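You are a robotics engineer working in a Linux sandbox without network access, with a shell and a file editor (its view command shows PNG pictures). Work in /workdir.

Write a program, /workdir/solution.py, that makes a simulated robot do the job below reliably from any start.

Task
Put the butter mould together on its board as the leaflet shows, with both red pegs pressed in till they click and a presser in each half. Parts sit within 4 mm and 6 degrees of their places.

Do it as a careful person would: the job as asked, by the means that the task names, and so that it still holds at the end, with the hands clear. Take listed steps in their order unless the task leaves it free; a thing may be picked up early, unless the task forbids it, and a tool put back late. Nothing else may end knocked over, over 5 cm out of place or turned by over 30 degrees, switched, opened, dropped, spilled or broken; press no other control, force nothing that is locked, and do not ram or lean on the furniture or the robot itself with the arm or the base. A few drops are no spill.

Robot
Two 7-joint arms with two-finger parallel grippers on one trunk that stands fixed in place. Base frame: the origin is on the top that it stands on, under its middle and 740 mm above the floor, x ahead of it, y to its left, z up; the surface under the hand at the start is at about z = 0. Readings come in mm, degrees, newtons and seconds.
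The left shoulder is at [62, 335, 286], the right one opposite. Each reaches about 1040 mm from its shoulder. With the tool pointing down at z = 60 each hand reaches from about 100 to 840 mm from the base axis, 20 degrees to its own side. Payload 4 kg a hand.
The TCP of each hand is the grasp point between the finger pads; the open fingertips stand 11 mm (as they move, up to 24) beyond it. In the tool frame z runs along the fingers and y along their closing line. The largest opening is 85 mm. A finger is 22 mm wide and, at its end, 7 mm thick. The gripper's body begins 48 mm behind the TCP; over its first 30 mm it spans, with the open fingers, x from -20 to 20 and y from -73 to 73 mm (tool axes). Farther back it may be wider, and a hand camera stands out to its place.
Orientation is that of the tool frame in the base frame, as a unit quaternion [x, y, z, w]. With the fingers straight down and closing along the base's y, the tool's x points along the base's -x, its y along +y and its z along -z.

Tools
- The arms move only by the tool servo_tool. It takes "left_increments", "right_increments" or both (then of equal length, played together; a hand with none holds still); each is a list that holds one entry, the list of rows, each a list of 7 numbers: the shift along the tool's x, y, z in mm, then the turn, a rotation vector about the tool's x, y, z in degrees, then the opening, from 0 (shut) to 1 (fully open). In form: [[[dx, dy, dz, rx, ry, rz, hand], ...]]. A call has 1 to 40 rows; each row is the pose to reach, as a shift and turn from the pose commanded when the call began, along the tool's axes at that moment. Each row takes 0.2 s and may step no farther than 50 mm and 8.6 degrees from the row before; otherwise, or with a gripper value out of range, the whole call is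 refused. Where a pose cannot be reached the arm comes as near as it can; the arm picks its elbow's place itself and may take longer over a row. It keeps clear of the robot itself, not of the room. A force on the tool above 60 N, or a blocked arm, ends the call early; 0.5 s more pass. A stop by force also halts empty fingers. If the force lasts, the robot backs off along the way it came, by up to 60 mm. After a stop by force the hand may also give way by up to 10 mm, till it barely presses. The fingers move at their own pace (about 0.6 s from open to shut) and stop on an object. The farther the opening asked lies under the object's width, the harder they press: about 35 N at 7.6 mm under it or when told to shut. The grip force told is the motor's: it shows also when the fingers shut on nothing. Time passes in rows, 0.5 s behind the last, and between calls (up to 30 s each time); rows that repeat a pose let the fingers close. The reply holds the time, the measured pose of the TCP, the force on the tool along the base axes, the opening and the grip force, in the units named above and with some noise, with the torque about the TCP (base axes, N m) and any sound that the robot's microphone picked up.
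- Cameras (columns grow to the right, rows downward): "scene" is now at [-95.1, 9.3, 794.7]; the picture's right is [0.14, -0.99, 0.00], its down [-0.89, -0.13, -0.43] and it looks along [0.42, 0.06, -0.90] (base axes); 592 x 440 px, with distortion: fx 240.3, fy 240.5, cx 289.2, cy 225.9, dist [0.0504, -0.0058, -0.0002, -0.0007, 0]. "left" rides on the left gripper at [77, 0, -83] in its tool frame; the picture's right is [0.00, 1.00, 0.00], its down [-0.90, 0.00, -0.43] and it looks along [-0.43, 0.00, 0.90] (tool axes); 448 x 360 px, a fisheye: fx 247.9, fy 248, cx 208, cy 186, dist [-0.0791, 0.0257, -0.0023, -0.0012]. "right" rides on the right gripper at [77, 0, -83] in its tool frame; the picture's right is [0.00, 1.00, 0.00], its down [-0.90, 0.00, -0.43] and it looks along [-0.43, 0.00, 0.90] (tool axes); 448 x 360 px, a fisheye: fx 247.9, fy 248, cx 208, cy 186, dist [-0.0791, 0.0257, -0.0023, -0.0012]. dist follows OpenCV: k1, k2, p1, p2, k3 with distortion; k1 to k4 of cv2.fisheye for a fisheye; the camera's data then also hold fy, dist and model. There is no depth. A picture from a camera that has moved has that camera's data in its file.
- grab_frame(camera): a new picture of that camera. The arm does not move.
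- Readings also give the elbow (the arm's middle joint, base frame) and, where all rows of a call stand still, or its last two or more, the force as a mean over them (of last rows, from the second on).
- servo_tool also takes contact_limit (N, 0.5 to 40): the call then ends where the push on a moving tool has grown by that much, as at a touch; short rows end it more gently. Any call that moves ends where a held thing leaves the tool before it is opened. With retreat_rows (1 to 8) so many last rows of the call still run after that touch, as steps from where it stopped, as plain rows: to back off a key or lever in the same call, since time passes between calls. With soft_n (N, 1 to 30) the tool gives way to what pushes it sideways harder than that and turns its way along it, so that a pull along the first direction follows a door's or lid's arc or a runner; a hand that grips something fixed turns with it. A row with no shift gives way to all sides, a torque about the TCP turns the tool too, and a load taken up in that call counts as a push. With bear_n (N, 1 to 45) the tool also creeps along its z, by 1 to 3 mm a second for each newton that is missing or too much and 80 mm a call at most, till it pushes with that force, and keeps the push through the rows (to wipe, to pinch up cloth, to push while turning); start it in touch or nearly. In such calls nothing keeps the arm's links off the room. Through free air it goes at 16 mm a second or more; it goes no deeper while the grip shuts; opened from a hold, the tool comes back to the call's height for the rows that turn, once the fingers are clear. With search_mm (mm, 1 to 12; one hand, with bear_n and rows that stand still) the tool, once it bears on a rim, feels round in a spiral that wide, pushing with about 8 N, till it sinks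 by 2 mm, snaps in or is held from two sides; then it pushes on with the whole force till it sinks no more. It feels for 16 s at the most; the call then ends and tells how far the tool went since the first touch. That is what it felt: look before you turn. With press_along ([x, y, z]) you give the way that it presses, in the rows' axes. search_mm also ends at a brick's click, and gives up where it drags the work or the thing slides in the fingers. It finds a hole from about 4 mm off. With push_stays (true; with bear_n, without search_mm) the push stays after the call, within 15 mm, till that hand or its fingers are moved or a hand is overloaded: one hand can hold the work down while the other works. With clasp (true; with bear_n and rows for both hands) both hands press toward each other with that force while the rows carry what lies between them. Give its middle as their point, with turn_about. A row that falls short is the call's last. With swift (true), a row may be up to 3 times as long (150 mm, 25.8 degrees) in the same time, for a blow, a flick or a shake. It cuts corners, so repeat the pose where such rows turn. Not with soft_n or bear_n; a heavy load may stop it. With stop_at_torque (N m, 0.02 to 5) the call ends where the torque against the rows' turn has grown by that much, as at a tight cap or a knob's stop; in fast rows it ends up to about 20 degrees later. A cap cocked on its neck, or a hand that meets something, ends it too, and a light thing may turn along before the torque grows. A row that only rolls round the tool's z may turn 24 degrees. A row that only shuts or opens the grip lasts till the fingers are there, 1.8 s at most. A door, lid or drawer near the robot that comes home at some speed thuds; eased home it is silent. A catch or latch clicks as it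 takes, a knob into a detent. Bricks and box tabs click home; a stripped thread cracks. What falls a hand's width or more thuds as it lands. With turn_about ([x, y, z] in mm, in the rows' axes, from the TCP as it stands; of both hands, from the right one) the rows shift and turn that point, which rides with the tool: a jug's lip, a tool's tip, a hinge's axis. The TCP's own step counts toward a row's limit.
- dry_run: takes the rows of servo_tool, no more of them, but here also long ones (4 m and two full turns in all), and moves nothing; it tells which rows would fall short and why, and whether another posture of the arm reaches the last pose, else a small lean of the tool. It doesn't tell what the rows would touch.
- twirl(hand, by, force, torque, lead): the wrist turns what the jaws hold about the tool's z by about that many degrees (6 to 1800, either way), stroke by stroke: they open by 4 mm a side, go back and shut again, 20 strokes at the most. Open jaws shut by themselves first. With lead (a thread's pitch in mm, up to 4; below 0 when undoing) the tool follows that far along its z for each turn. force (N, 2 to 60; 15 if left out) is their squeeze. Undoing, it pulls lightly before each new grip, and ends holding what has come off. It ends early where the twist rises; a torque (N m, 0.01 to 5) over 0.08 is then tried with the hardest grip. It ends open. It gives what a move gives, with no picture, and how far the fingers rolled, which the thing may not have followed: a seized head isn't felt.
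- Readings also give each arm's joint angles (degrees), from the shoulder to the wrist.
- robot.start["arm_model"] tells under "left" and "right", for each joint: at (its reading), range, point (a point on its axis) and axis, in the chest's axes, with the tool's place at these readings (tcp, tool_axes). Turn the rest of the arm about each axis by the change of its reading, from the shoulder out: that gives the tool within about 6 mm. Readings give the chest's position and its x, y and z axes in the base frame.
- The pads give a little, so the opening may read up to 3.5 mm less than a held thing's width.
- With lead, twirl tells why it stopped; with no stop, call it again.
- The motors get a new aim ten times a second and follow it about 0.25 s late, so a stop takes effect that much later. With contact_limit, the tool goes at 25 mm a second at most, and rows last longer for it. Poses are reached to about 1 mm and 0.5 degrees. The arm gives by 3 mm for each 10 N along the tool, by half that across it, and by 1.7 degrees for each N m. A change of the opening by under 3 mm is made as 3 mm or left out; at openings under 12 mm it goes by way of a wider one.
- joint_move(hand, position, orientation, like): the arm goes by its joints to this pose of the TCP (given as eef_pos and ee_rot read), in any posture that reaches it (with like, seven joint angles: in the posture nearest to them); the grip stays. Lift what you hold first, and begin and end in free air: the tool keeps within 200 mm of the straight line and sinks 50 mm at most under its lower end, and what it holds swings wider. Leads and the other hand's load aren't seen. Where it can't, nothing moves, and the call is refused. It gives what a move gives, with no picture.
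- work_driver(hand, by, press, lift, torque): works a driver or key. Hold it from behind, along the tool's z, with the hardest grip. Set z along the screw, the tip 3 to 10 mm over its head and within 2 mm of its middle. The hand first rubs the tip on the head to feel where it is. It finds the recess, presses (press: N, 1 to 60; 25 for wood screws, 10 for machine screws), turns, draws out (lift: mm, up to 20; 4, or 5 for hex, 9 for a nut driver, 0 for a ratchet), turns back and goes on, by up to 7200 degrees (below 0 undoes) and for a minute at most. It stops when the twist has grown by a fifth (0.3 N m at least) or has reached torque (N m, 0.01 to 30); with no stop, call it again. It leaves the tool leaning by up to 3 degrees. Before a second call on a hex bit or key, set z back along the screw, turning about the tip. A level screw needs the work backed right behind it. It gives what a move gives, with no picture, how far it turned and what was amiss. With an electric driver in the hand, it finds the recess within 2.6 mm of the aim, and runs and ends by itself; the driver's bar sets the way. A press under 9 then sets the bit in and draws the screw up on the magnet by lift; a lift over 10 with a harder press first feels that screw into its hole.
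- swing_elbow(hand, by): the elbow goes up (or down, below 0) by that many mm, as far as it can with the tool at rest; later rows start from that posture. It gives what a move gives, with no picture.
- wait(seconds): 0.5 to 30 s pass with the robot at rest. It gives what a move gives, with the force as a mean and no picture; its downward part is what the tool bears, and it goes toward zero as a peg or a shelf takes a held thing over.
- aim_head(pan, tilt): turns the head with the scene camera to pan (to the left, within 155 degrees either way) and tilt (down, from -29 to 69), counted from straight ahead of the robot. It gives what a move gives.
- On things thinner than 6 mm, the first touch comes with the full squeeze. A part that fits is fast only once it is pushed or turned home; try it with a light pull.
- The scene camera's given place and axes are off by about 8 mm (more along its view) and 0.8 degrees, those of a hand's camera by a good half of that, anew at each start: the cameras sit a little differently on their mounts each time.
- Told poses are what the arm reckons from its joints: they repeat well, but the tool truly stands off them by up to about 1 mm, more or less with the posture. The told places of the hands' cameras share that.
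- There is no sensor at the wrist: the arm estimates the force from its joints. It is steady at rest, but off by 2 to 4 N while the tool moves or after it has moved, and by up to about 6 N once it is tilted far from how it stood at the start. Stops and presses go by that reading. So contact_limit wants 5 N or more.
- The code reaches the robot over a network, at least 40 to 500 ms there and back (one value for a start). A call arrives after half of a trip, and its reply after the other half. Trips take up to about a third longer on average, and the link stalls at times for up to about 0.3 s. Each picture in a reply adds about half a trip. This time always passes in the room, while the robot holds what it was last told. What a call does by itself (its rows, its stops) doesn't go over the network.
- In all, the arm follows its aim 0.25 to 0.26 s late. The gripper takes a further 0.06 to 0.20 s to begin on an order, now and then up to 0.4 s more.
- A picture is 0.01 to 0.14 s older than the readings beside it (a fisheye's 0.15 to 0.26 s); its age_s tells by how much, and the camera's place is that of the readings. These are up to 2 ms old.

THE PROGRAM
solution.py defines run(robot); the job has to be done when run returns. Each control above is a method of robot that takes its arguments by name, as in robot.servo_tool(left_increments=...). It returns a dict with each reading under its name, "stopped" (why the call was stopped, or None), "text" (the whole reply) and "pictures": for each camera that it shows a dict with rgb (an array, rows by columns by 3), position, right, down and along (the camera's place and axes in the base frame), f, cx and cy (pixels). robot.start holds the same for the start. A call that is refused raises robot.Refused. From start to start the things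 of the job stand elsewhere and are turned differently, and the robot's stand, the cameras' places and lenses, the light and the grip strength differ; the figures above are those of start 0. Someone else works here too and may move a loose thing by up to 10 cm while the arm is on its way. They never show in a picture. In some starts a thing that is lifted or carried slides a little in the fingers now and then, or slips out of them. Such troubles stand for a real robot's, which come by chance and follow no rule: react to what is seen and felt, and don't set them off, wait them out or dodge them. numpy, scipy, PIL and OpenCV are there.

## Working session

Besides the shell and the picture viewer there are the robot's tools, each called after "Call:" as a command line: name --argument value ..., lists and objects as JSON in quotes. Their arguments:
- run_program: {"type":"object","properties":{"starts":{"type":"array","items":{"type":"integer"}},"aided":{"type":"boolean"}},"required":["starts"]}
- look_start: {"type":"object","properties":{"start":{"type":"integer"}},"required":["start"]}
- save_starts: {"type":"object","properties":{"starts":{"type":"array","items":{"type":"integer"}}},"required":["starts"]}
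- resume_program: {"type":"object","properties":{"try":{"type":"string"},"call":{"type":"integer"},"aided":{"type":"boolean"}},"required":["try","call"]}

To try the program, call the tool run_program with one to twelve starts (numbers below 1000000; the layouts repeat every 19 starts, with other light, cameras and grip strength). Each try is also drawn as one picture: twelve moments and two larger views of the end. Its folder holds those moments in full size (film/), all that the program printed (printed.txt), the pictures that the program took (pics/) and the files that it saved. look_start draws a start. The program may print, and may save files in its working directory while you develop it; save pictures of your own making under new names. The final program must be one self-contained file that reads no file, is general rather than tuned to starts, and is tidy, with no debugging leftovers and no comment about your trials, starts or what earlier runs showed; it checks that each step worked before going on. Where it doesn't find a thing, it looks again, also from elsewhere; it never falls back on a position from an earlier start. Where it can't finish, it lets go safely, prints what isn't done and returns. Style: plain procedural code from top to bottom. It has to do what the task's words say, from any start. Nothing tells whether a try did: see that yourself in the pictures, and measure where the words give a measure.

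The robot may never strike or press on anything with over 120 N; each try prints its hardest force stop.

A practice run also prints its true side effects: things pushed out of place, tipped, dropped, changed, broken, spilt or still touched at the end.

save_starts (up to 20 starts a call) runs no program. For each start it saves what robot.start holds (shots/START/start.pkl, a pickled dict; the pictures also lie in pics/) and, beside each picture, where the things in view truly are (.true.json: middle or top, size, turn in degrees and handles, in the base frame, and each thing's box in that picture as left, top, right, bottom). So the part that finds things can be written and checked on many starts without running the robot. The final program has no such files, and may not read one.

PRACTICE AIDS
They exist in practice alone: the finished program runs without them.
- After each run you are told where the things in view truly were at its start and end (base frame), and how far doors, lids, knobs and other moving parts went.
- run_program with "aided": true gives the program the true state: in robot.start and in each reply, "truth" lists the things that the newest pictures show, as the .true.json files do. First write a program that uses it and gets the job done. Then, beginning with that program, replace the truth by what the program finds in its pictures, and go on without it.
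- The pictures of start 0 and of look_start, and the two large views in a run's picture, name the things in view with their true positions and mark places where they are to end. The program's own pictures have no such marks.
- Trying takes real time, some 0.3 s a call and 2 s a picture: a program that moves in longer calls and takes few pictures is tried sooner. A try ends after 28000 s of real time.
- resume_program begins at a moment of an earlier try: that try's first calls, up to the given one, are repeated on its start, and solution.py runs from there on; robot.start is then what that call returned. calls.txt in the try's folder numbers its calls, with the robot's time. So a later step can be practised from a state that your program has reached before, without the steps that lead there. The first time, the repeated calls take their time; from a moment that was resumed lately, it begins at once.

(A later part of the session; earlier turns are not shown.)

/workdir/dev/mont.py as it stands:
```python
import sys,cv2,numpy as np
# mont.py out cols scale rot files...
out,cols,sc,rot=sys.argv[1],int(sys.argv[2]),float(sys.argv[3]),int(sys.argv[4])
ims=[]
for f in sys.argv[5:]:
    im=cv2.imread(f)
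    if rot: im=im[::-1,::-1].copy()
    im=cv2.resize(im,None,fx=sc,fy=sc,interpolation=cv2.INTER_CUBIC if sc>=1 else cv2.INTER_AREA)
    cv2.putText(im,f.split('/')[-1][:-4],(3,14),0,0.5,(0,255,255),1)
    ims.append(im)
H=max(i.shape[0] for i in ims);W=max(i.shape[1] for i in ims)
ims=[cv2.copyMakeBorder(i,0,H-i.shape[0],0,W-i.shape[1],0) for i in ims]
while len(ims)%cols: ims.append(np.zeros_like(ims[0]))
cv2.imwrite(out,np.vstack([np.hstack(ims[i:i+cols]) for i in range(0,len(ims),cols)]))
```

View /workdir/dev/m.png

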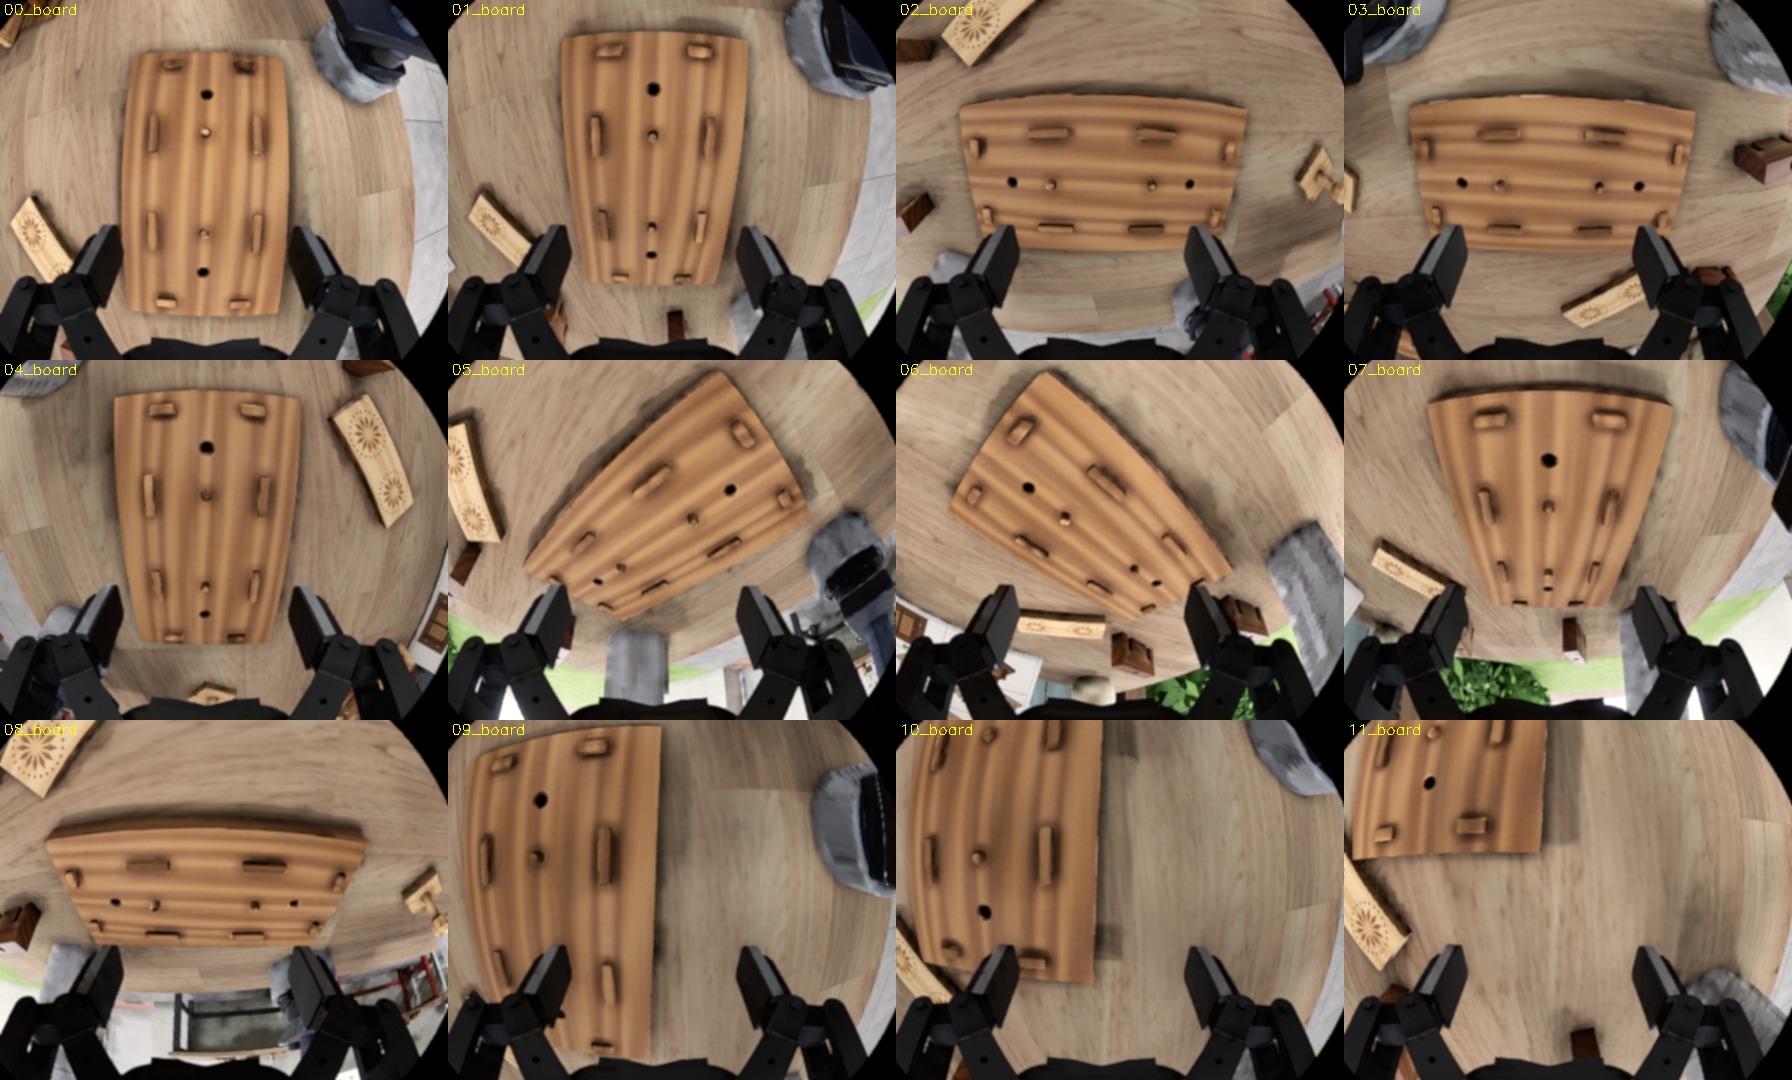

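```bash
cd /workdir; V=runs/004_start0/v; python3 dev/mont.py dev/m.png 3 1.4 1 $V/12* $V/13* $V/14* $V/15* $V/16* $V/17*;  python3 dev/mont.py dev/m2.png 4 1 1 $V/19* $V/2[0-8]* $V/3[0-7]* $V/4*
```

```text
(no output)
```

View /workdir/dev/m.png

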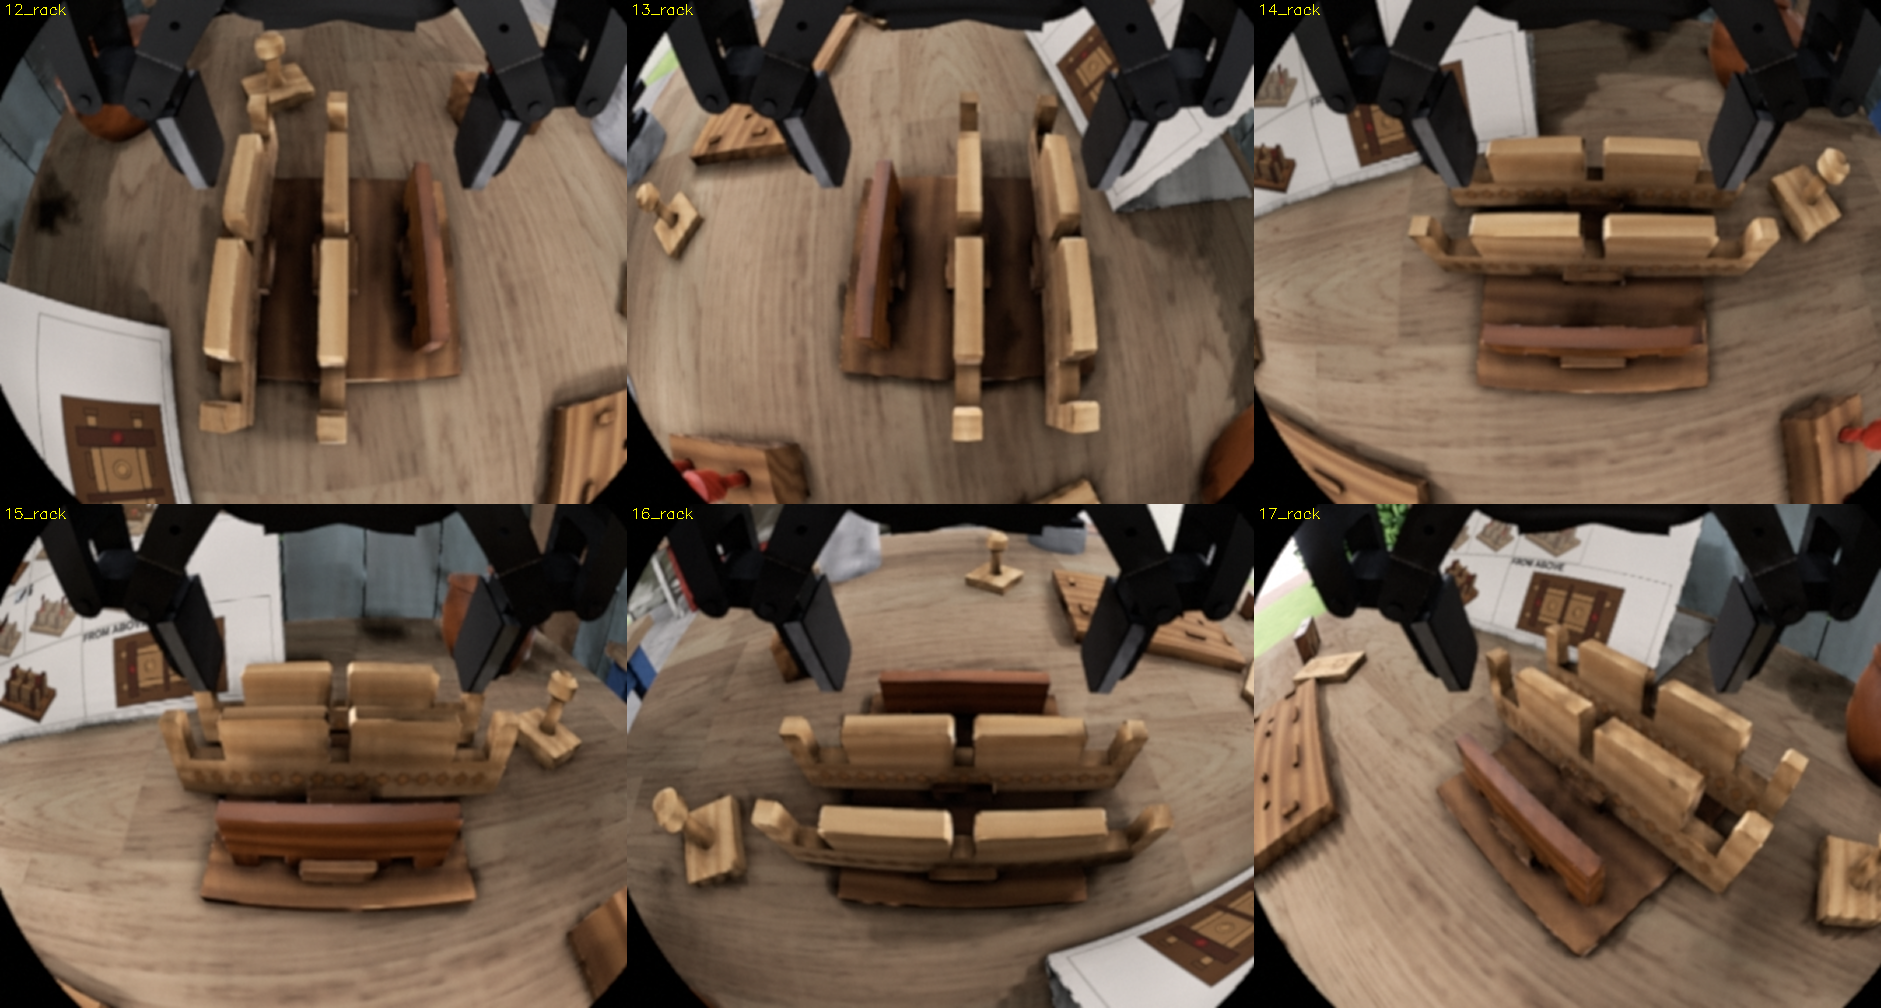

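View /workdir/dev/m2.png

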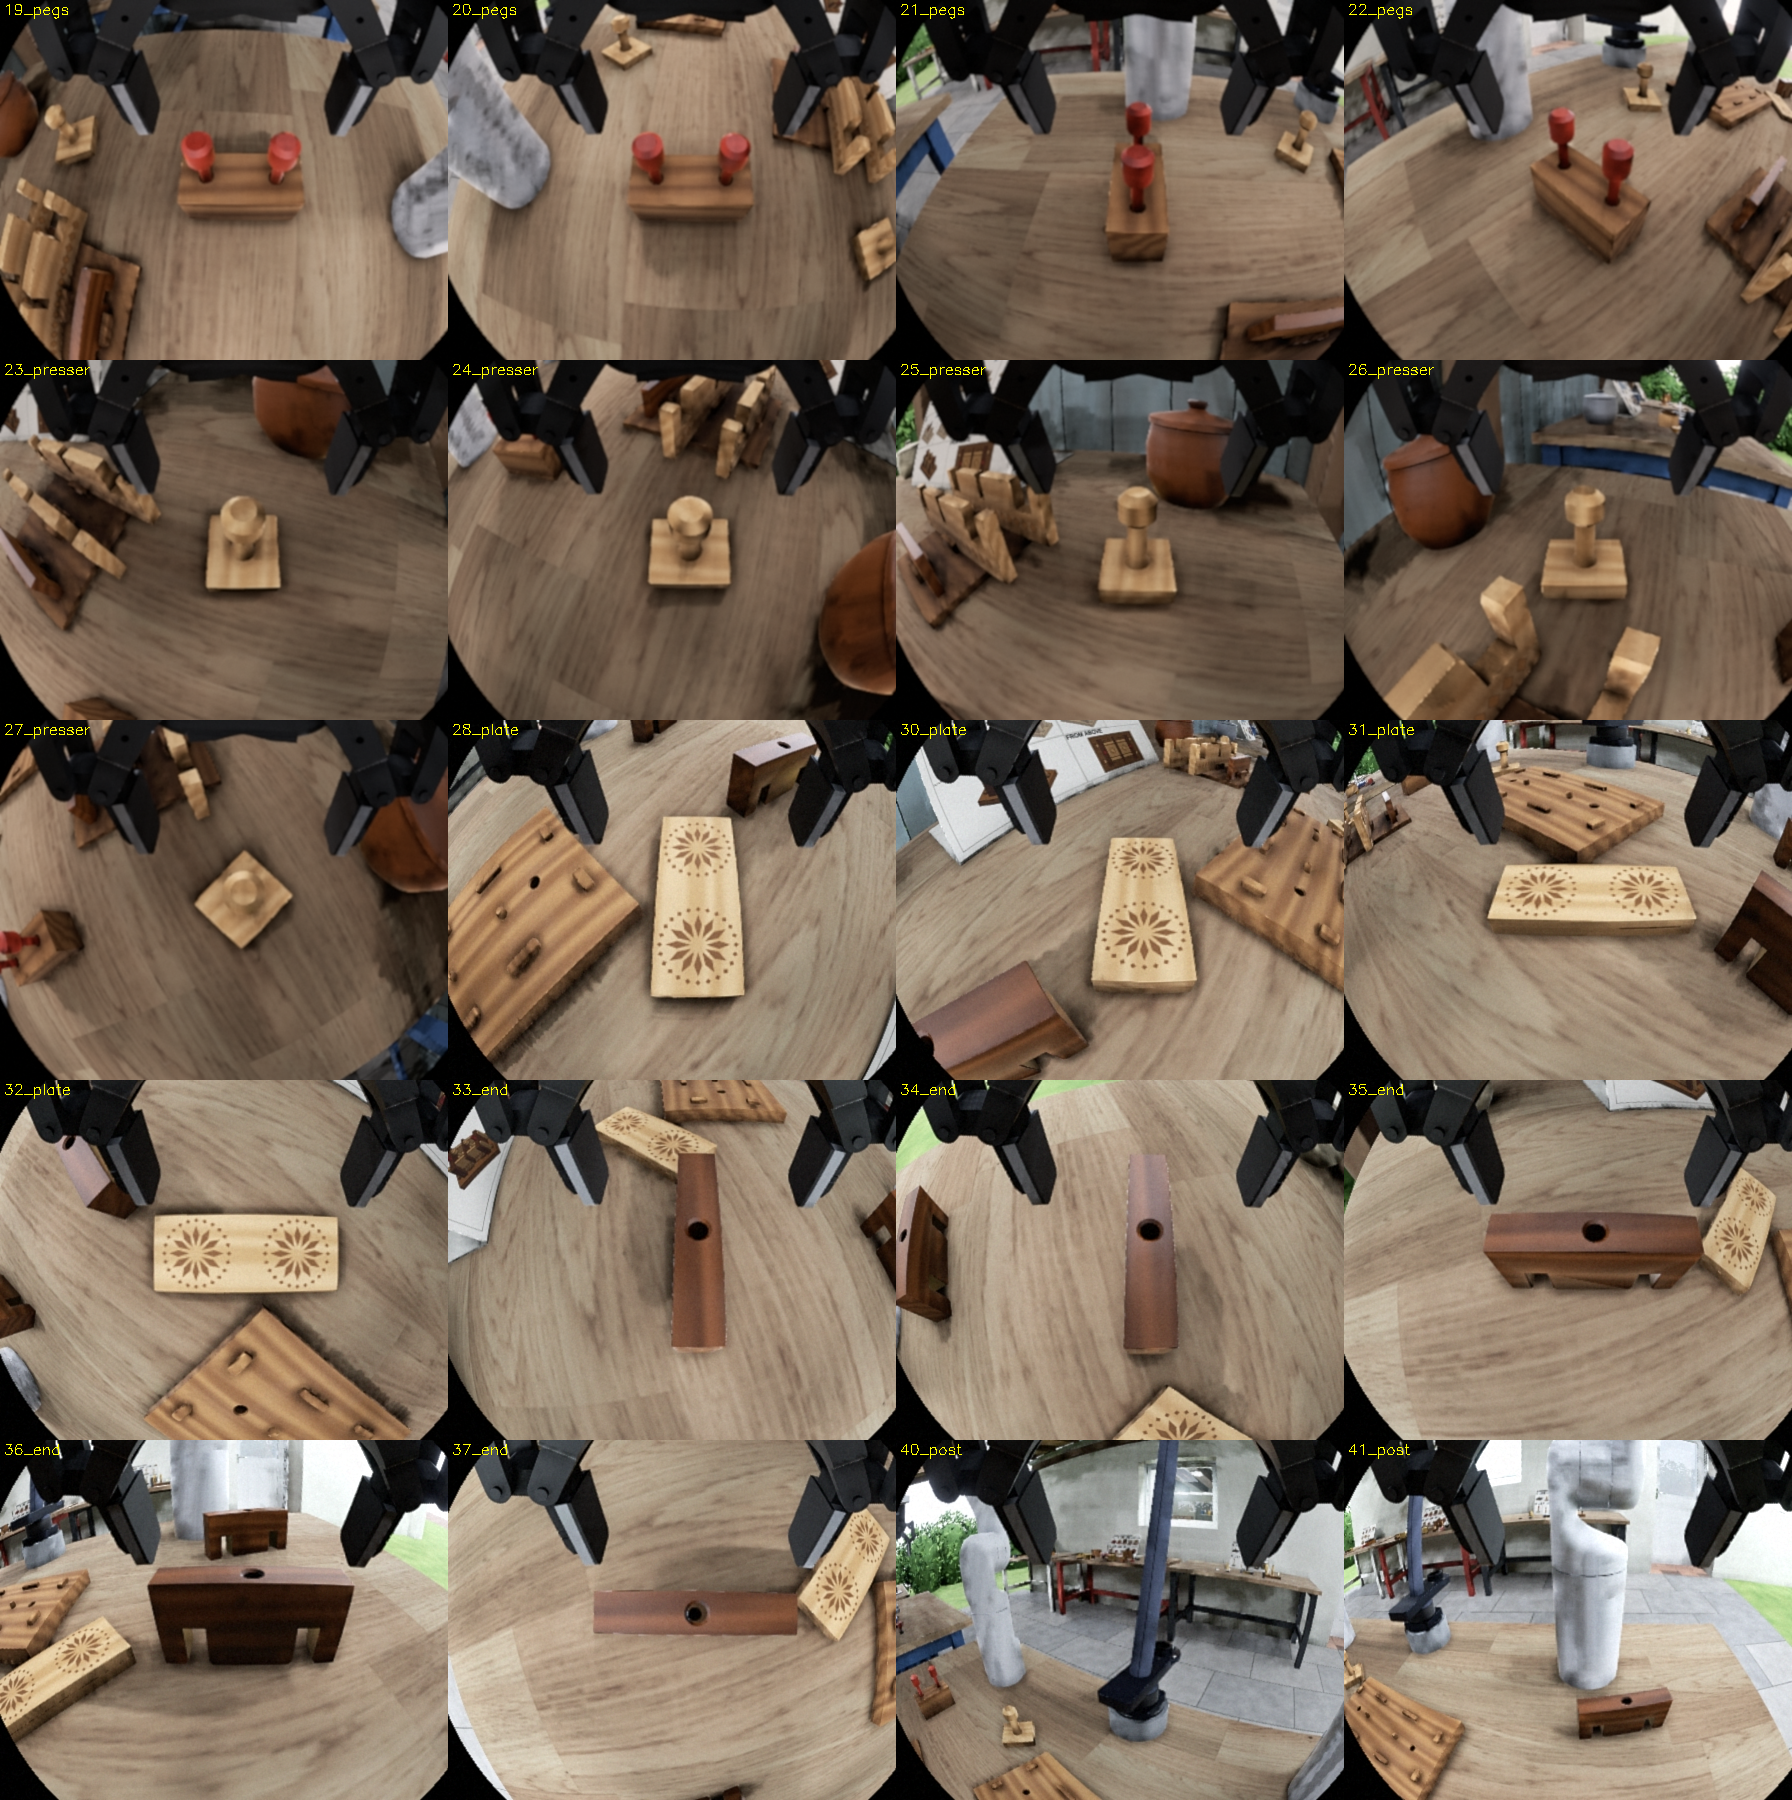

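```bash
cd /workdir; cat > dev/cam.py <<'E'
import numpy as np, cv2, pickle
from scipy.spatial.transform import Rotation as Rot
from scipy.optimize import least_squares
np.set_printoptions(precision=2,suppress=True,linewidth=200)
def mkview(pic,hand=None,fix=np.zeros(6)):
    R=np.stack([pic['right'],pic['down'],pic['along']],1); R=Rot.from_matrix(R).as_matrix()
    v=dict(p0=np.array(pic['position'],float),R0=R,K=(pic['f'],pic['fy'],pic['cx'],pic['cy']),dist=np.array(pic['dist']),fish=pic['model']=='fisheye',rgb=pic['rgb'],hand=hand)
    return setfix(v,fix)
def setfix(v,fix):
    v['p']=v['p0']+v['R0']@fix[:3]; v['R']=v['R0']@Rot.from_rotvec(fix[3:],degrees=True).as_matrix(); return v
def project(v,P):
    c=(P-v['p'])@v['R']; fx,fy,cx,cy=v['K']; k=v['dist']
    x,y,z=c[...,0],c[...,1],c[...,2]
    if v['fish']:
        r=np.hypot(x,y)+1e-9; t=np.arctan2(r,z); t2=t*t
        s=t*(1+t2*(k[0]+t2*(k[1]+t2*(k[2]+t2*k[3]))))/r
        return np.stack([cx+fx*x*s,cy+fy*y*s],-1)
    x=x/z;y=y/z;r2=x*x+y*y;s=1+r2*(k[0]+r2*(k[1]+r2*k[4]))
    return np.stack([cx+fx*(x*s+2*k[2]*x*y+k[3]*(r2+2*x*x)),cy+fy*(y*s+k[2]*(r2+2*y*y)+2*k[3]*x*y)],-1)
def rays(v,uv):
    fx,fy,cx,cy=v['K']; K=np.array([[fx,0,cx],[0,fy,cy],[0,0,1.]]); uv=np.asarray(uv,float).reshape(-1,1,2)
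    n=(cv2.fisheye.undistortPoints(uv,K,v['dist']) if v['fish'] else cv2.undistortPoints(uv,K,v['dist'])).reshape(-1,2)
    d=np.column_stack([n,np.ones(len(n))])@v['R'].T
    return d/np.linalg.norm(d,axis=1,keepdims=True)
def onplane(v,uv,z=0):
    d=rays(v,uv); return v['p']+d*((z-v['p'][2])/d[:,2])[:,None]
def ortho(v,o,ex,ey,w,h,res,img=None):
    i,j=np.meshgrid((np.arange(w)-(w-1)/2)*res,(np.arange(h)-(h-1)/2)*res)
    P=np.array(o,float)+i[...,None]*np.array(ex)+j[...,None]*np.array(ey)
    uv=project(v,P).astype(np.float32)
    return cv2.remap(v['rgb'] if img is None else img,uv[...,0],uv[...,1],cv2.INTER_CUBIC),uv
def load(d):
    return [(n,mkview(r['pictures'][h],h)) for n,h,r in pickle.load(open(d+'/log.pkl','rb'))]
E
cat > dev/cal0.py <<'E'
import sys; sys.path.insert(0,'dev')
from cam import *
L=load('runs/004_start0')
def tablemask(v):
    rgb=cv2.GaussianBlur(v['rgb'].astype(np.float32),(0,0),1.5)+1
    a=np.log(rgb[...,0]/rgb[...,2]); b=rgb.mean(2)
    ref=np.median(a[b>60])
    m=(np.abs(a-0.38)<0.17)&(b>55); m[225:]=0
    return cv2.erode(m.astype(np.uint8),np.ones((5,5)))
def matches(a,b):
    ca=onplane(a,[[208,130]])[0]; cb=onplane(b,[[208,130]])[0]
    if np.linalg.norm(ca-cb)>260: return None
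    c=(ca+cb)/2; N=500; res=1.0; out=[]
    I=[];M=[];U=[]
    for v in (a,b):
        g=np.log(v['rgb'].astype(np.float32).mean(2)+5)
        o,uv=ortho(v,c,(1,0,0),(0,1,0),N,N,res,g); m=cv2.remap(tablemask(v),uv[...,0],uv[...,1],cv2.INTER_NEAREST)
        m&=(np.hypot(uv[...,0]-208,uv[...,1]-186)<225)
        I.append(cv2.GaussianBlur(o,(0,0),1.2)-cv2.GaussianBlur(o,(0,0),5));M.append(m)
    r=20;s=12
    for y in range(40,N-40,20):
        for x in range(40,N-40,20):
            if M[0][y-r:y+r+1,x-r:x+r+1].mean()<.97 or M[1][y-r:y+r+1,x-r:x+r+1].mean()<.97: continue
            cc=cv2.matchTemplate(I[1][y-r-s:y+r+s+1,x-r-s:x+r+s+1],I[0][y-r:y+r+1,x-r:x+r+1],cv2.TM_CCOEFF_NORMED)
            _,mx,_,(i,j)=cv2.minMaxLoc(cc)
            if mx<.6 or min(i,j)<1 or max(i,j)>2*s-1: continue
            n=cc[j-1:j+2,i-1:i+2]; g=np.array([n[1,2]-n[1,0],n[2,1]-n[0,1]])/2
            hxy=(n[2,2]+n[0,0]-n[0,2]-n[2,0])/4; H=np.array([[n[1,2]+n[1,0]-2*mx,hxy],[hxy,n[2,1]+n[0,1]-2*mx]])
            if np.linalg.eigvalsh(-H)[0]<0.004: continue
            d=np.array([i-s,j-s])-np.linalg.solve(H,g)
            P=c+np.array([x-(N-1)/2,y-(N-1)/2,0])*res
            out.append([*project(a,P),*project(b,P+[*(d*res),0]),mx])
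    return np.array(out) if len(out)>4 else None
fixes={}
for h in ('right','left'):
    V=[v for n,v in L if v['hand']==h and n!='post']
    MM=[]
    for i in range(len(V)):
        for j in range(i+1,len(V)):
            m=matches(V[i],V[j])
            if m is not None: MM.append((i,j,m))
    print(h,len(MM),sum(len(m[2]) for m in MM))
    def res(x):
        for v in V: setfix(v,x[:6])
        return np.concatenate([(onplane(V[i],m[:,:2],x[6])-onplane(V[j],m[:,2:4],x[6]))[:,:2].ravel() for i,j,m in MM]+[[x[6]*W]])
    for W in (0.01,1000):
        s=least_squares(res,np.zeros(7),loss='cauchy',f_scale=.7,diff_step=None,x_scale=[1,1,1,.3,.3,.3,1])
        print(s.x,np.median(np.abs(s.fun)),np.median(np.abs(res(np.zeros(7)))))
    fixes[h]=s.x[:6]
    res(s.x)
    print([ (i,j,np.round(np.median((onplane(V[i],m[:,:2])-onplane(V[j],m[:,2:4]))[:,:2],0),1).tolist()) for i,j,m in MM[:30]])
pickle.dump(fixes,open('dev/fix0.pkl','wb'))
E
time python3 dev/cal0.py
```

```text
right 145 3021
[ 0.35  3.    1.54  0.29  0.4  -0.35 -0.09] 127.95816869643545 129.23466657105308
[ 0.27  3.23  1.51  0.33  0.41 -0.35 -0.  ] 128.1079356037635 129.23466657105308
[(0, 1, [10.2, -15.7]), (0, 2, [0.2, -229.8]), (0, 3, [171.9, -0.1]), (0, 4, [75.6, -0.1]), (0, 5, [31.9, -0.1]), (0, 6, [169.1, -1.3]), (0, 7, [34.1, -0.9]), (0, 8, [-82.0, -0.1]), (0, 9, [41.5, -1.0]), (0, 10, [59.0, -40.8]), (0, 11, [0.1, -54.0]), (1, 2, [0.2, -291.6]), (1, 3, [0.2, 94.1]), (1, 4, [73.7, -0.2]), (1, 5, [0.3, -24.7]), (1, 6, [177.4, -0.3]), (1, 7, [18.7, -0.3]), (1, 10, [148.5, -0.1]), (1, 11, [24.4, -0.7]), (2, 3, [0.1, 12.4]), (2, 4, [81.6, 0.2]), (2, 5, [-84.4, 89.1]), (2, 6, [183.2, 141.0]), (2, 7, [-94.9, 85.0]), (2, 8, [-210.6, 175.8]), (3, 4, [0.1, -125.0]), (3, 5, [-135.4, 0.5]), (3, 6, [-113.0, -9.2]),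 (3, 7, [0.4, 61.6]), (3, 8, [-143.6, 0.4])]
left 17 353
[ 3.68  2.89 14.94  0.72  0.61 -0.21  1.13] 88.08560479704772 97.79620976034568
[ 4.56  1.43 15.    0.34  0.37 -0.26  0.  ] 89.25987909190343 97.79620976034568
[(0, 3, [0.1, 0.3]), (1, 4, [21.4, 34.2]), (1, 6, [63.7, -324.4]), (2, 3, [-14.2, -206.0]), (2, 4, [-14.9, 9.3]), (2, 5, [-0.0, 21.5]), (4, 6, [20.6, -388.2]), (4, 7, [-0.9, -110.9]), (5, 6, [0.3, 0.1]), (5, 7, [0.1, 137.5]), (5, 8, [0.6, -41.5]), (5, 9, [1.2, 129.9]), (6, 7, [85.0, 3.7]), (6, 8, [3.8, -145.9]), (6, 9, [104.5, 13.3]), (7, 8, [-104.3, 21.2]), (7, 9, [0.5, 0.0])]
real	0m18.810s
user	0m18.453s
sys	0m2.327s
```

```bash
cd /workdir; python3 - <<'E'
s=open('dev/cam.py').read()
a=s.index('def rays'); b=s.index('def onplane')
s=s[:a]+'''def rays(v,uv):
    fx,fy,cx,cy=v['K']; k=v['dist']; n=(np.asarray(uv,float)-(cx,cy))/(fx,fy)
    rd=np.linalg.norm(n,axis=-1)+1e-9; t=rd.copy()
    for _ in range(8):
        t2=t*t; t=rd/(1+t2*(k[0]+t2*(k[1]+t2*(k[2]+t2*k[3])))) if v['fish'] else rd/(1+t2*(k[0]+t2*k[1]))
    if not v['fish']: t=np.arctan(t)
    return np.concatenate([n*(np.sin(t)/rd)[...,None],np.cos(t)[...,None]],-1)@v['R'].T
'''+s[b:]
open('dev/cam.py','w').write(s)
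E
time python3 dev/cal0.py
```

```text
right 145 3021
[ 0.41  2.7   1.45  0.21  0.38 -0.35 -0.18] 0.2608829920093285 2.0759125970904364
[ 0.41  2.82  1.32  0.21  0.39 -0.36 -0.  ] 0.263719188463881 2.0759125970904364
[(0, 1, [0.0, -0.0]), (0, 2, [0.2, 0.1]), (0, 3, [0.3, -0.2]), (0, 4, [0.4, -0.1]), (0, 5, [0.2, 0.1]), (0, 6, [0.3, -0.4]), (0, 7, [0.4, -0.3]), (0, 8, [0.3, 0.2]), (0, 9, [0.2, -0.2]), (0, 10, [0.3, -0.0]), (0, 11, [-0.0, -0.5]), (1, 2, [0.3, 0.2]), (1, 3, [0.1, -0.3]), (1, 4, [0.4, -0.1]), (1, 5, [0.4, -0.0]), (1, 6, [0.4, -0.2]), (1, 7, [0.4, -0.3]), (1, 10, [0.2, -0.0]), (1, 11, [-0.2, -0.6]), (2, 3, [0.2, -0.3]), (2, 4, [-0.4, 0.7]), (2, 5, [0.0, -0.2]), (2, 6, [0.1, -0.3]), (2, 7, [0.0, -0.3]), (2, 8, [0.2, 0.1]), (3, 4, [0.2, -0.0]), (3, 5, [-0.1, 0.4]), (3, 6, [0.4, -0.2]), (3, 7, [0.2, 0.0]), (3, 8, [-0.2, 0.4])]
left 17 353
[ 5.36  0.43 14.37 -0.03  0.15 -0.3   0.02] 0.14997414739923443 2.9043707781912644
[ 5.37  0.41 14.38 -0.03  0.15 -0.3   0.  ] 0.15024893334054923 2.9043707781912644
[(0, 3, [-0.1, -0.0]), (1, 4, [-0.3, 0.0]), (1, 6, [-0.3, -0.1]), (2, 3, [0.1, 0.1]), (2, 4, [-0.0, -0.2]), (2, 5, [-0.1, 0.3]), (4, 6, [0.1, -0.1]), (4, 7, [-0.1, -0.0]), (5, 6, [0.1, 0.1]), (5, 7, [0.0, 0.1]), (5, 8, [0.4, 0.0]), (5, 9, [0.1, 0.2]), (6, 7, [-0.1, 0.0]), (6, 8, [0.4, -1.0]), (6, 9, [0.0, 0.3]), (7, 8, [0.2, -0.0]), (7, 9, [0.1, 0.1])]
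real	0m20.503s
user	0m21.205s
sys	0m2.145s
```

```bash
cd /workdir; cat > dev/meas.py <<'E'
import sys; sys.path.insert(0,'dev')
from cam import *
L=load('runs/004_start0'); FX=pickle.load(open('dev/fix0.pkl','rb'))
for n,v in L:
    if v['hand'] in FX: setfix(v,FX[v['hand']])
V=[v for n,v in L]
def Rz(a): return Rot.from_euler('z',a,degrees=True).as_matrix()
def rect(v,c,yaw,plane,off,rng,res=0.2,grid=10,gain=1.0,label=''):
    # plane 'xy','xz','yz' ; rng=(a0,a1,b0,b1)
    R=Rz(yaw); ia,ib={'xy':(0,1),'xz':(0,2),'yz':(1,2)}[plane]; ic=3-ia-ib
    a0,a1,b0,b1=rng; w=int((a1-a0)/res)+1; h=int((b1-b0)/res)+1
    o=np.array([c[0],c[1],0.])+R[:,ia]*(a0+a1)/2+R[:,ib]*(b0+b1)/2+R[:,ic]*off
    ims=[ortho(u,o,R[:,ia],-R[:,ib],w,h,res)[0].astype(np.float32) for u in (v if isinstance(v,list) else [v])]
    im=np.clip(255*(np.mean(ims,0)/255)**(1/gain),0,255).astype(np.uint8)[:,:,::-1].copy()
    ov=im.copy()
    for a in range(int(np.ceil(a0/grid))*grid,int(a1)+1,grid):
        x=int(round((a-a0)/res)); cv2.line(ov,(x,0),(x,h),(255,255,0),1); cv2.putText(im,str(a),(x+1,h-3),0,.35,(255,255,255),1)
    for b in range(int(np.ceil(b0/grid))*grid,int(b1)+1,grid):
        y=int(round((b1-b)/res)); cv2.line(ov,(0,y),(w,y),(255,255,0),1); cv2.putText(im,str(b),(1,y-2),0,.35,(255,255,255),1)
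    im=cv2.addWeighted(im,.72,ov,.28,0); cv2.putText(im,label,(30,14),0,.5,(0,255,255),1)
    return im
def stack(ims,cols,out='dev/m.png'):
    H=max(i.shape[0] for i in ims);W=max(i.shape[1] for i in ims)
    ims=[cv2.copyMakeBorder(i,0,H-i.shape[0]+3,0,W-i.shape[1]+3,0) for i in ims]
    while len(ims)%cols: ims.append(np.zeros_like(ims[0]))
    cv2.imwrite(out,np.vstack([np.hstack(ims[i:i+cols]) for i in range(0,len(ims),cols)]))
E
cat > dev/m1.py <<'E'
import sys; sys.path.insert(0,'dev')
from meas import *
# heights by photo-consistency
def sweep(vs,c,yaw,zs,rng):
    R=Rz(yaw)
    for z in zs:
        I=[]
        for v in vs:
            g=np.log(v['rgb'].astype(np.float32).mean(2)+5)
            o=ortho(v,np.array([c[0],c[1],z])+R@[(rng[0]+rng[1])/2,(rng[2]+rng[3])/2,0],R[:,0],R[:,1],int((rng[1]-rng[0])*2),int((rng[3]-rng[2])*2),.5,g)[0]
            o=o-cv2.GaussianBlur(o,(0,0),8); I.append(o/o.std())
        print(z,round(float(np.mean(I,0).std()),4),end='; ')
    print()
sweep(V[:9],(184,118),82,np.arange(15,23,.5),(-90,90,-20,20))
sweep(V[28:33],(357,173),123,np.arange(12,18,.5),(-55,55,-22,22))
stack([rect(V[:5],(184,118),82,'xy',18,(-125,125,-75,75),.2,label='z18')],1)
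E
python3 dev/m1.py
```

```text
15.0 0.5718; 15.5 0.6258; 16.0 0.6823; 16.5 0.7387; 17.0 0.7924; 17.5 0.8399; 18.0 0.8781; 18.5 0.9045; 19.0 0.9181; 19.5 0.9182; 20.0 0.9053; 20.5 0.8799; 21.0 0.8442; 21.5 0.7998; 22.0 0.7499; 22.5 0.6968; 
12.0 0.4862; 12.5 0.5151; 13.0 0.5735; 13.5 0.6654; 14.0 0.7804; 14.5 0.8918; 15.0 0.9648; 15.5 0.9696; 16.0 0.9017; 16.5 0.7852; 17.0 0.6591; 17.5 0.5585; 
```

View /workdir/dev/m.png

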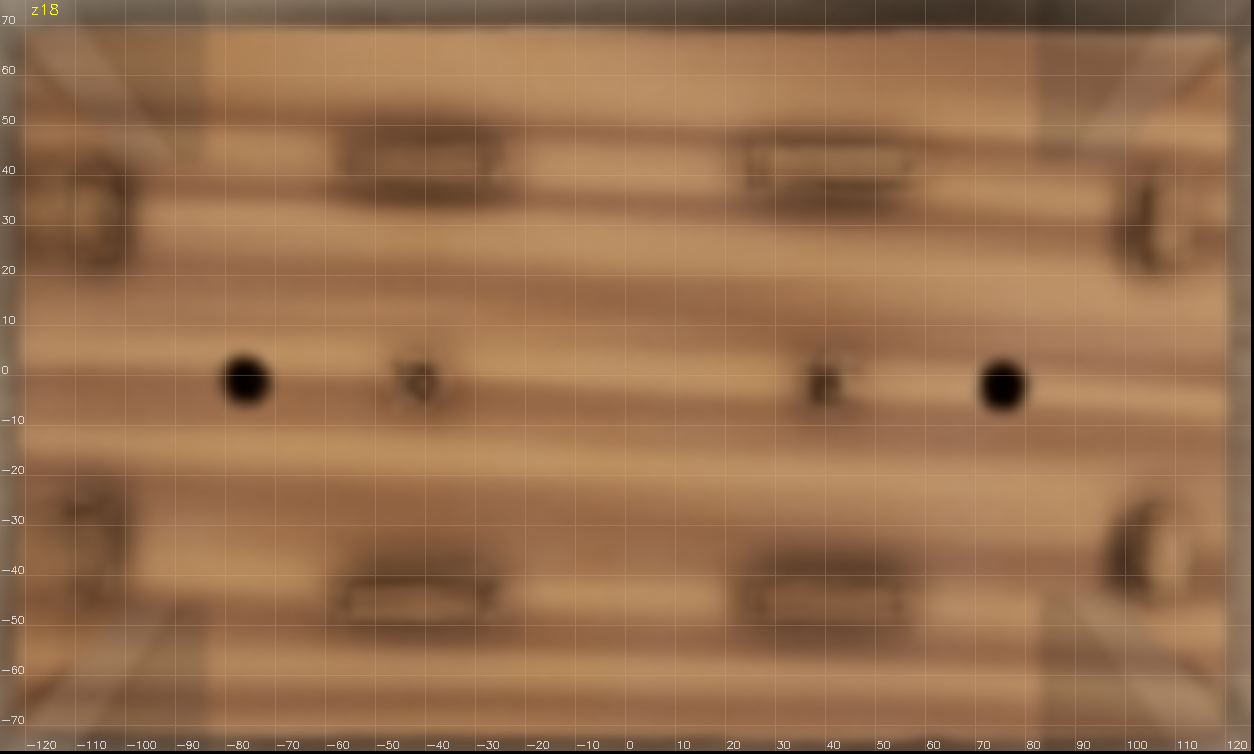

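```bash
cd /workdir; cat > dev/m2.py <<'E'
import sys; sys.path.insert(0,'dev')
from meas import *
ims=[rect(V[15],(429,-217),-98,'xz',-6,(-110,110,0,70),.25,gain=1.3,label='side near face'),
rect(V[16],(481,-224),-98,'xz',6,(-110,110,0,70),.25,gain=1.3,label='side2 face'),
rect([V[14],V[16]],(429,-217),-98,'xy',64,(-110,110,-15,15),.25,label='side top'),
rect([V[12],V[13]],(429,-217),-98,'xy',64,(-110,110,-15,15),.25,label='side top'),
rect(V[36],(354,314),-107,'xz',11,(-60,60,-5,65),.14,gain=2.2,label='end face'),
rect(V[15],(378,-209),-98,'xz',-5,(-60,60,0,60),.14,gain=1.8,label='div face'),
rect(V[37],(354,314),-107,'xy',56,(-60,60,-18,18),.14,gain=1.3,label='end top'),
rect([V[12],V[13],V[14]],(378,-209),-98,'xy',49,(-60,60,-18,18),.14,gain=1.3,label='div top'),
]
a=np.vstack([np.hstack([cv2.copyMakeBorder(ims[i],0,ims[i-i%2].shape[0]-ims[i].shape[0]+2,0,885-ims[i].shape[1],0) for i in (k,k+1)]) for k in (0,2,4,6)])
cv2.imwrite('dev/m.png',a)
E
python3 dev/m2.py
```

```text
(no output)
```

View /workdir/dev/m.png

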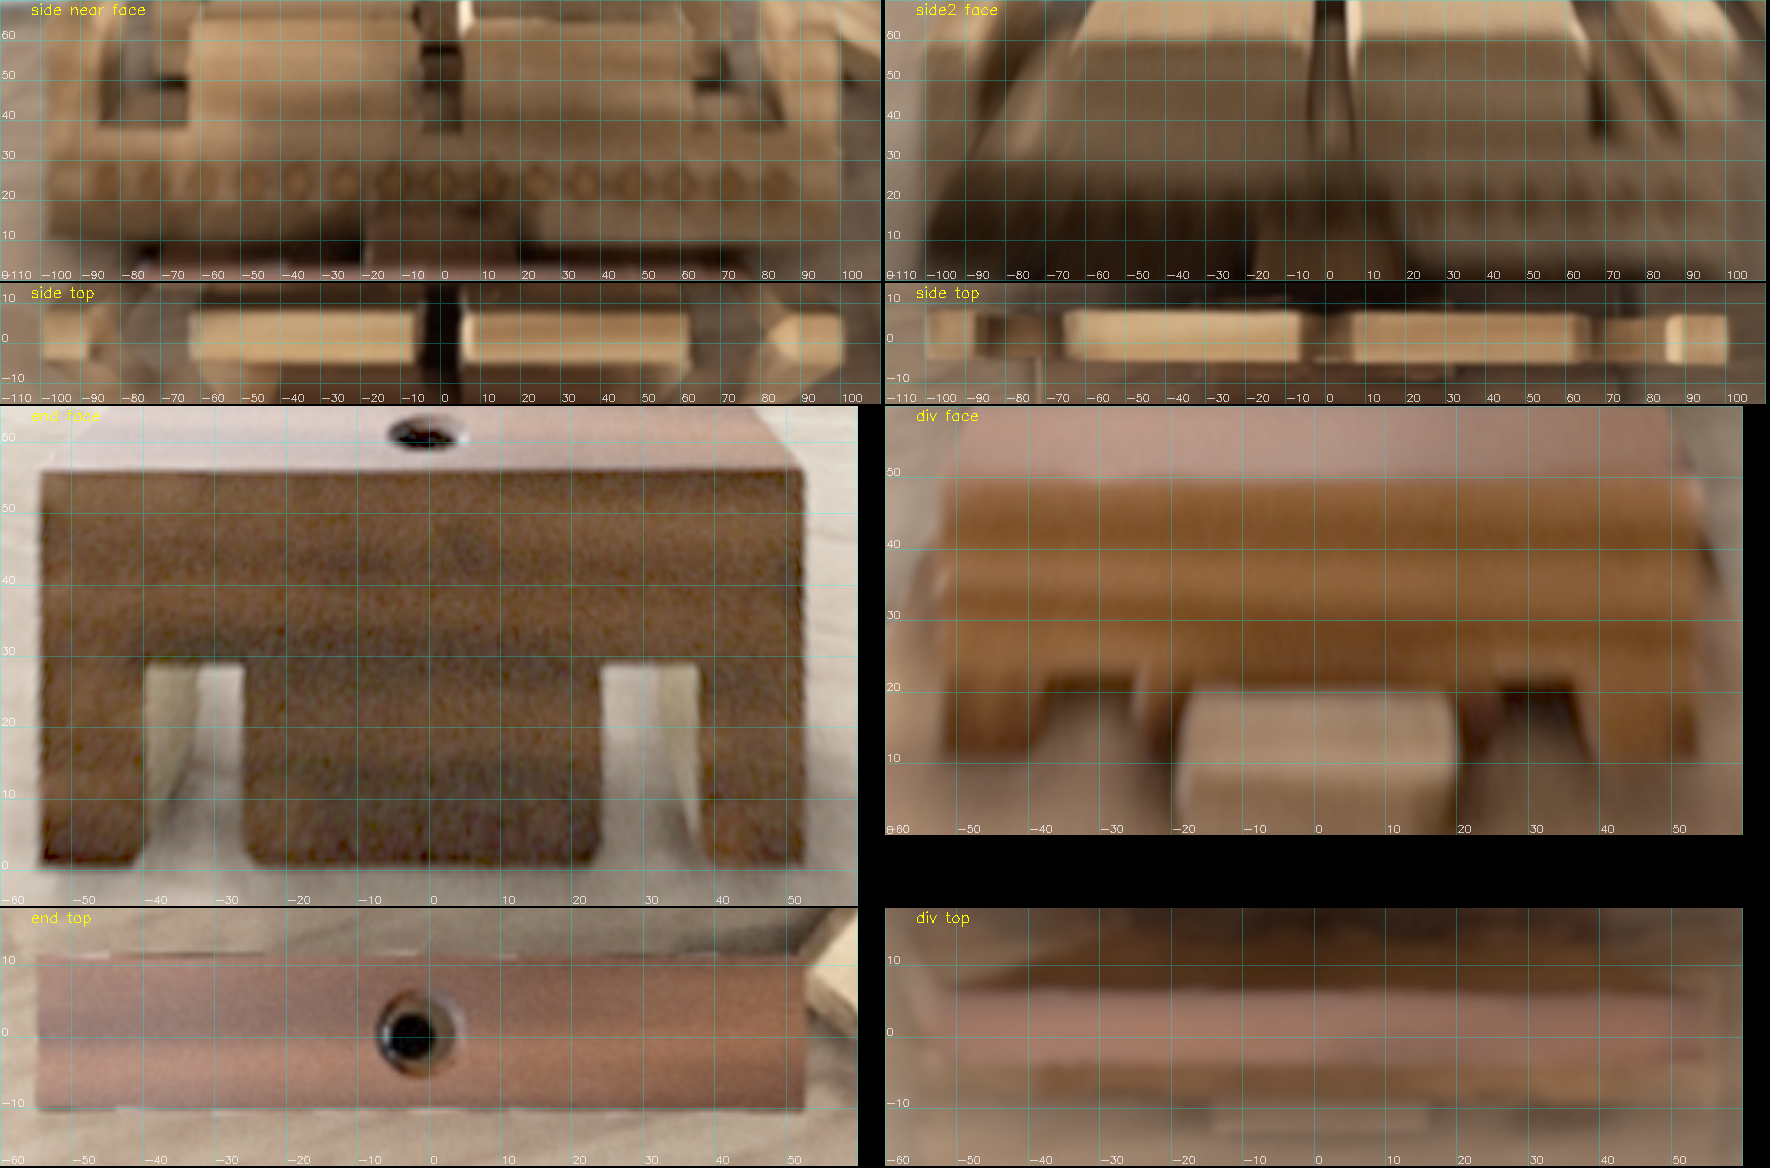

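```bash
cd /workdir; cat > dev/m3.py <<'E'
import sys; sys.path.insert(0,'dev')
from meas import *
ims=[rect(V[26],(460,-399),17,'xz',0,(-35,35,0,85),.17,gain=1.3,label='presser axis'),
rect(V[26],(460,-399),17,'xz',25,(-35,35,-10,75),.17,gain=1.3,label='presser face'),
rect(V[22],(285,-345),48,'xz',0,(-35,35,30,115),.17,gain=1.3,label='peg axis'),
rect(V[21],(285,-345),93,'xz',0,(-35,35,30,115),.17,gain=1.3,label='peg axis'),
rect([V[23],V[24],V[27]],(460,-399),17,'xy',68,(-35,35,-35,35),.17,gain=1.3,label='knob top'),
rect([V[23],V[24],V[27],V[25]],(460,-399),17,'xy',12,(-35,35,-35,35),.17,gain=1.3,label='base z12'),
rect([V[19],V[20],V[21],V[22]],(285,-345),3,'xy',94,(-35,35,-35,35),.17,gain=1.3,label='peg top'),
rect([V[28],V[30]],(244,40),80,'xy',27,(30,125,-20,55),.22,gain=1.3,label='cleats'),
]
stack(ims,4)
E
python3 dev/m3.py; python3 dev/mont.py dev/m2.png 2 2 1 runs/004_start0/v/28* runs/004_start0/v/31*
```

```text
(no output)
```

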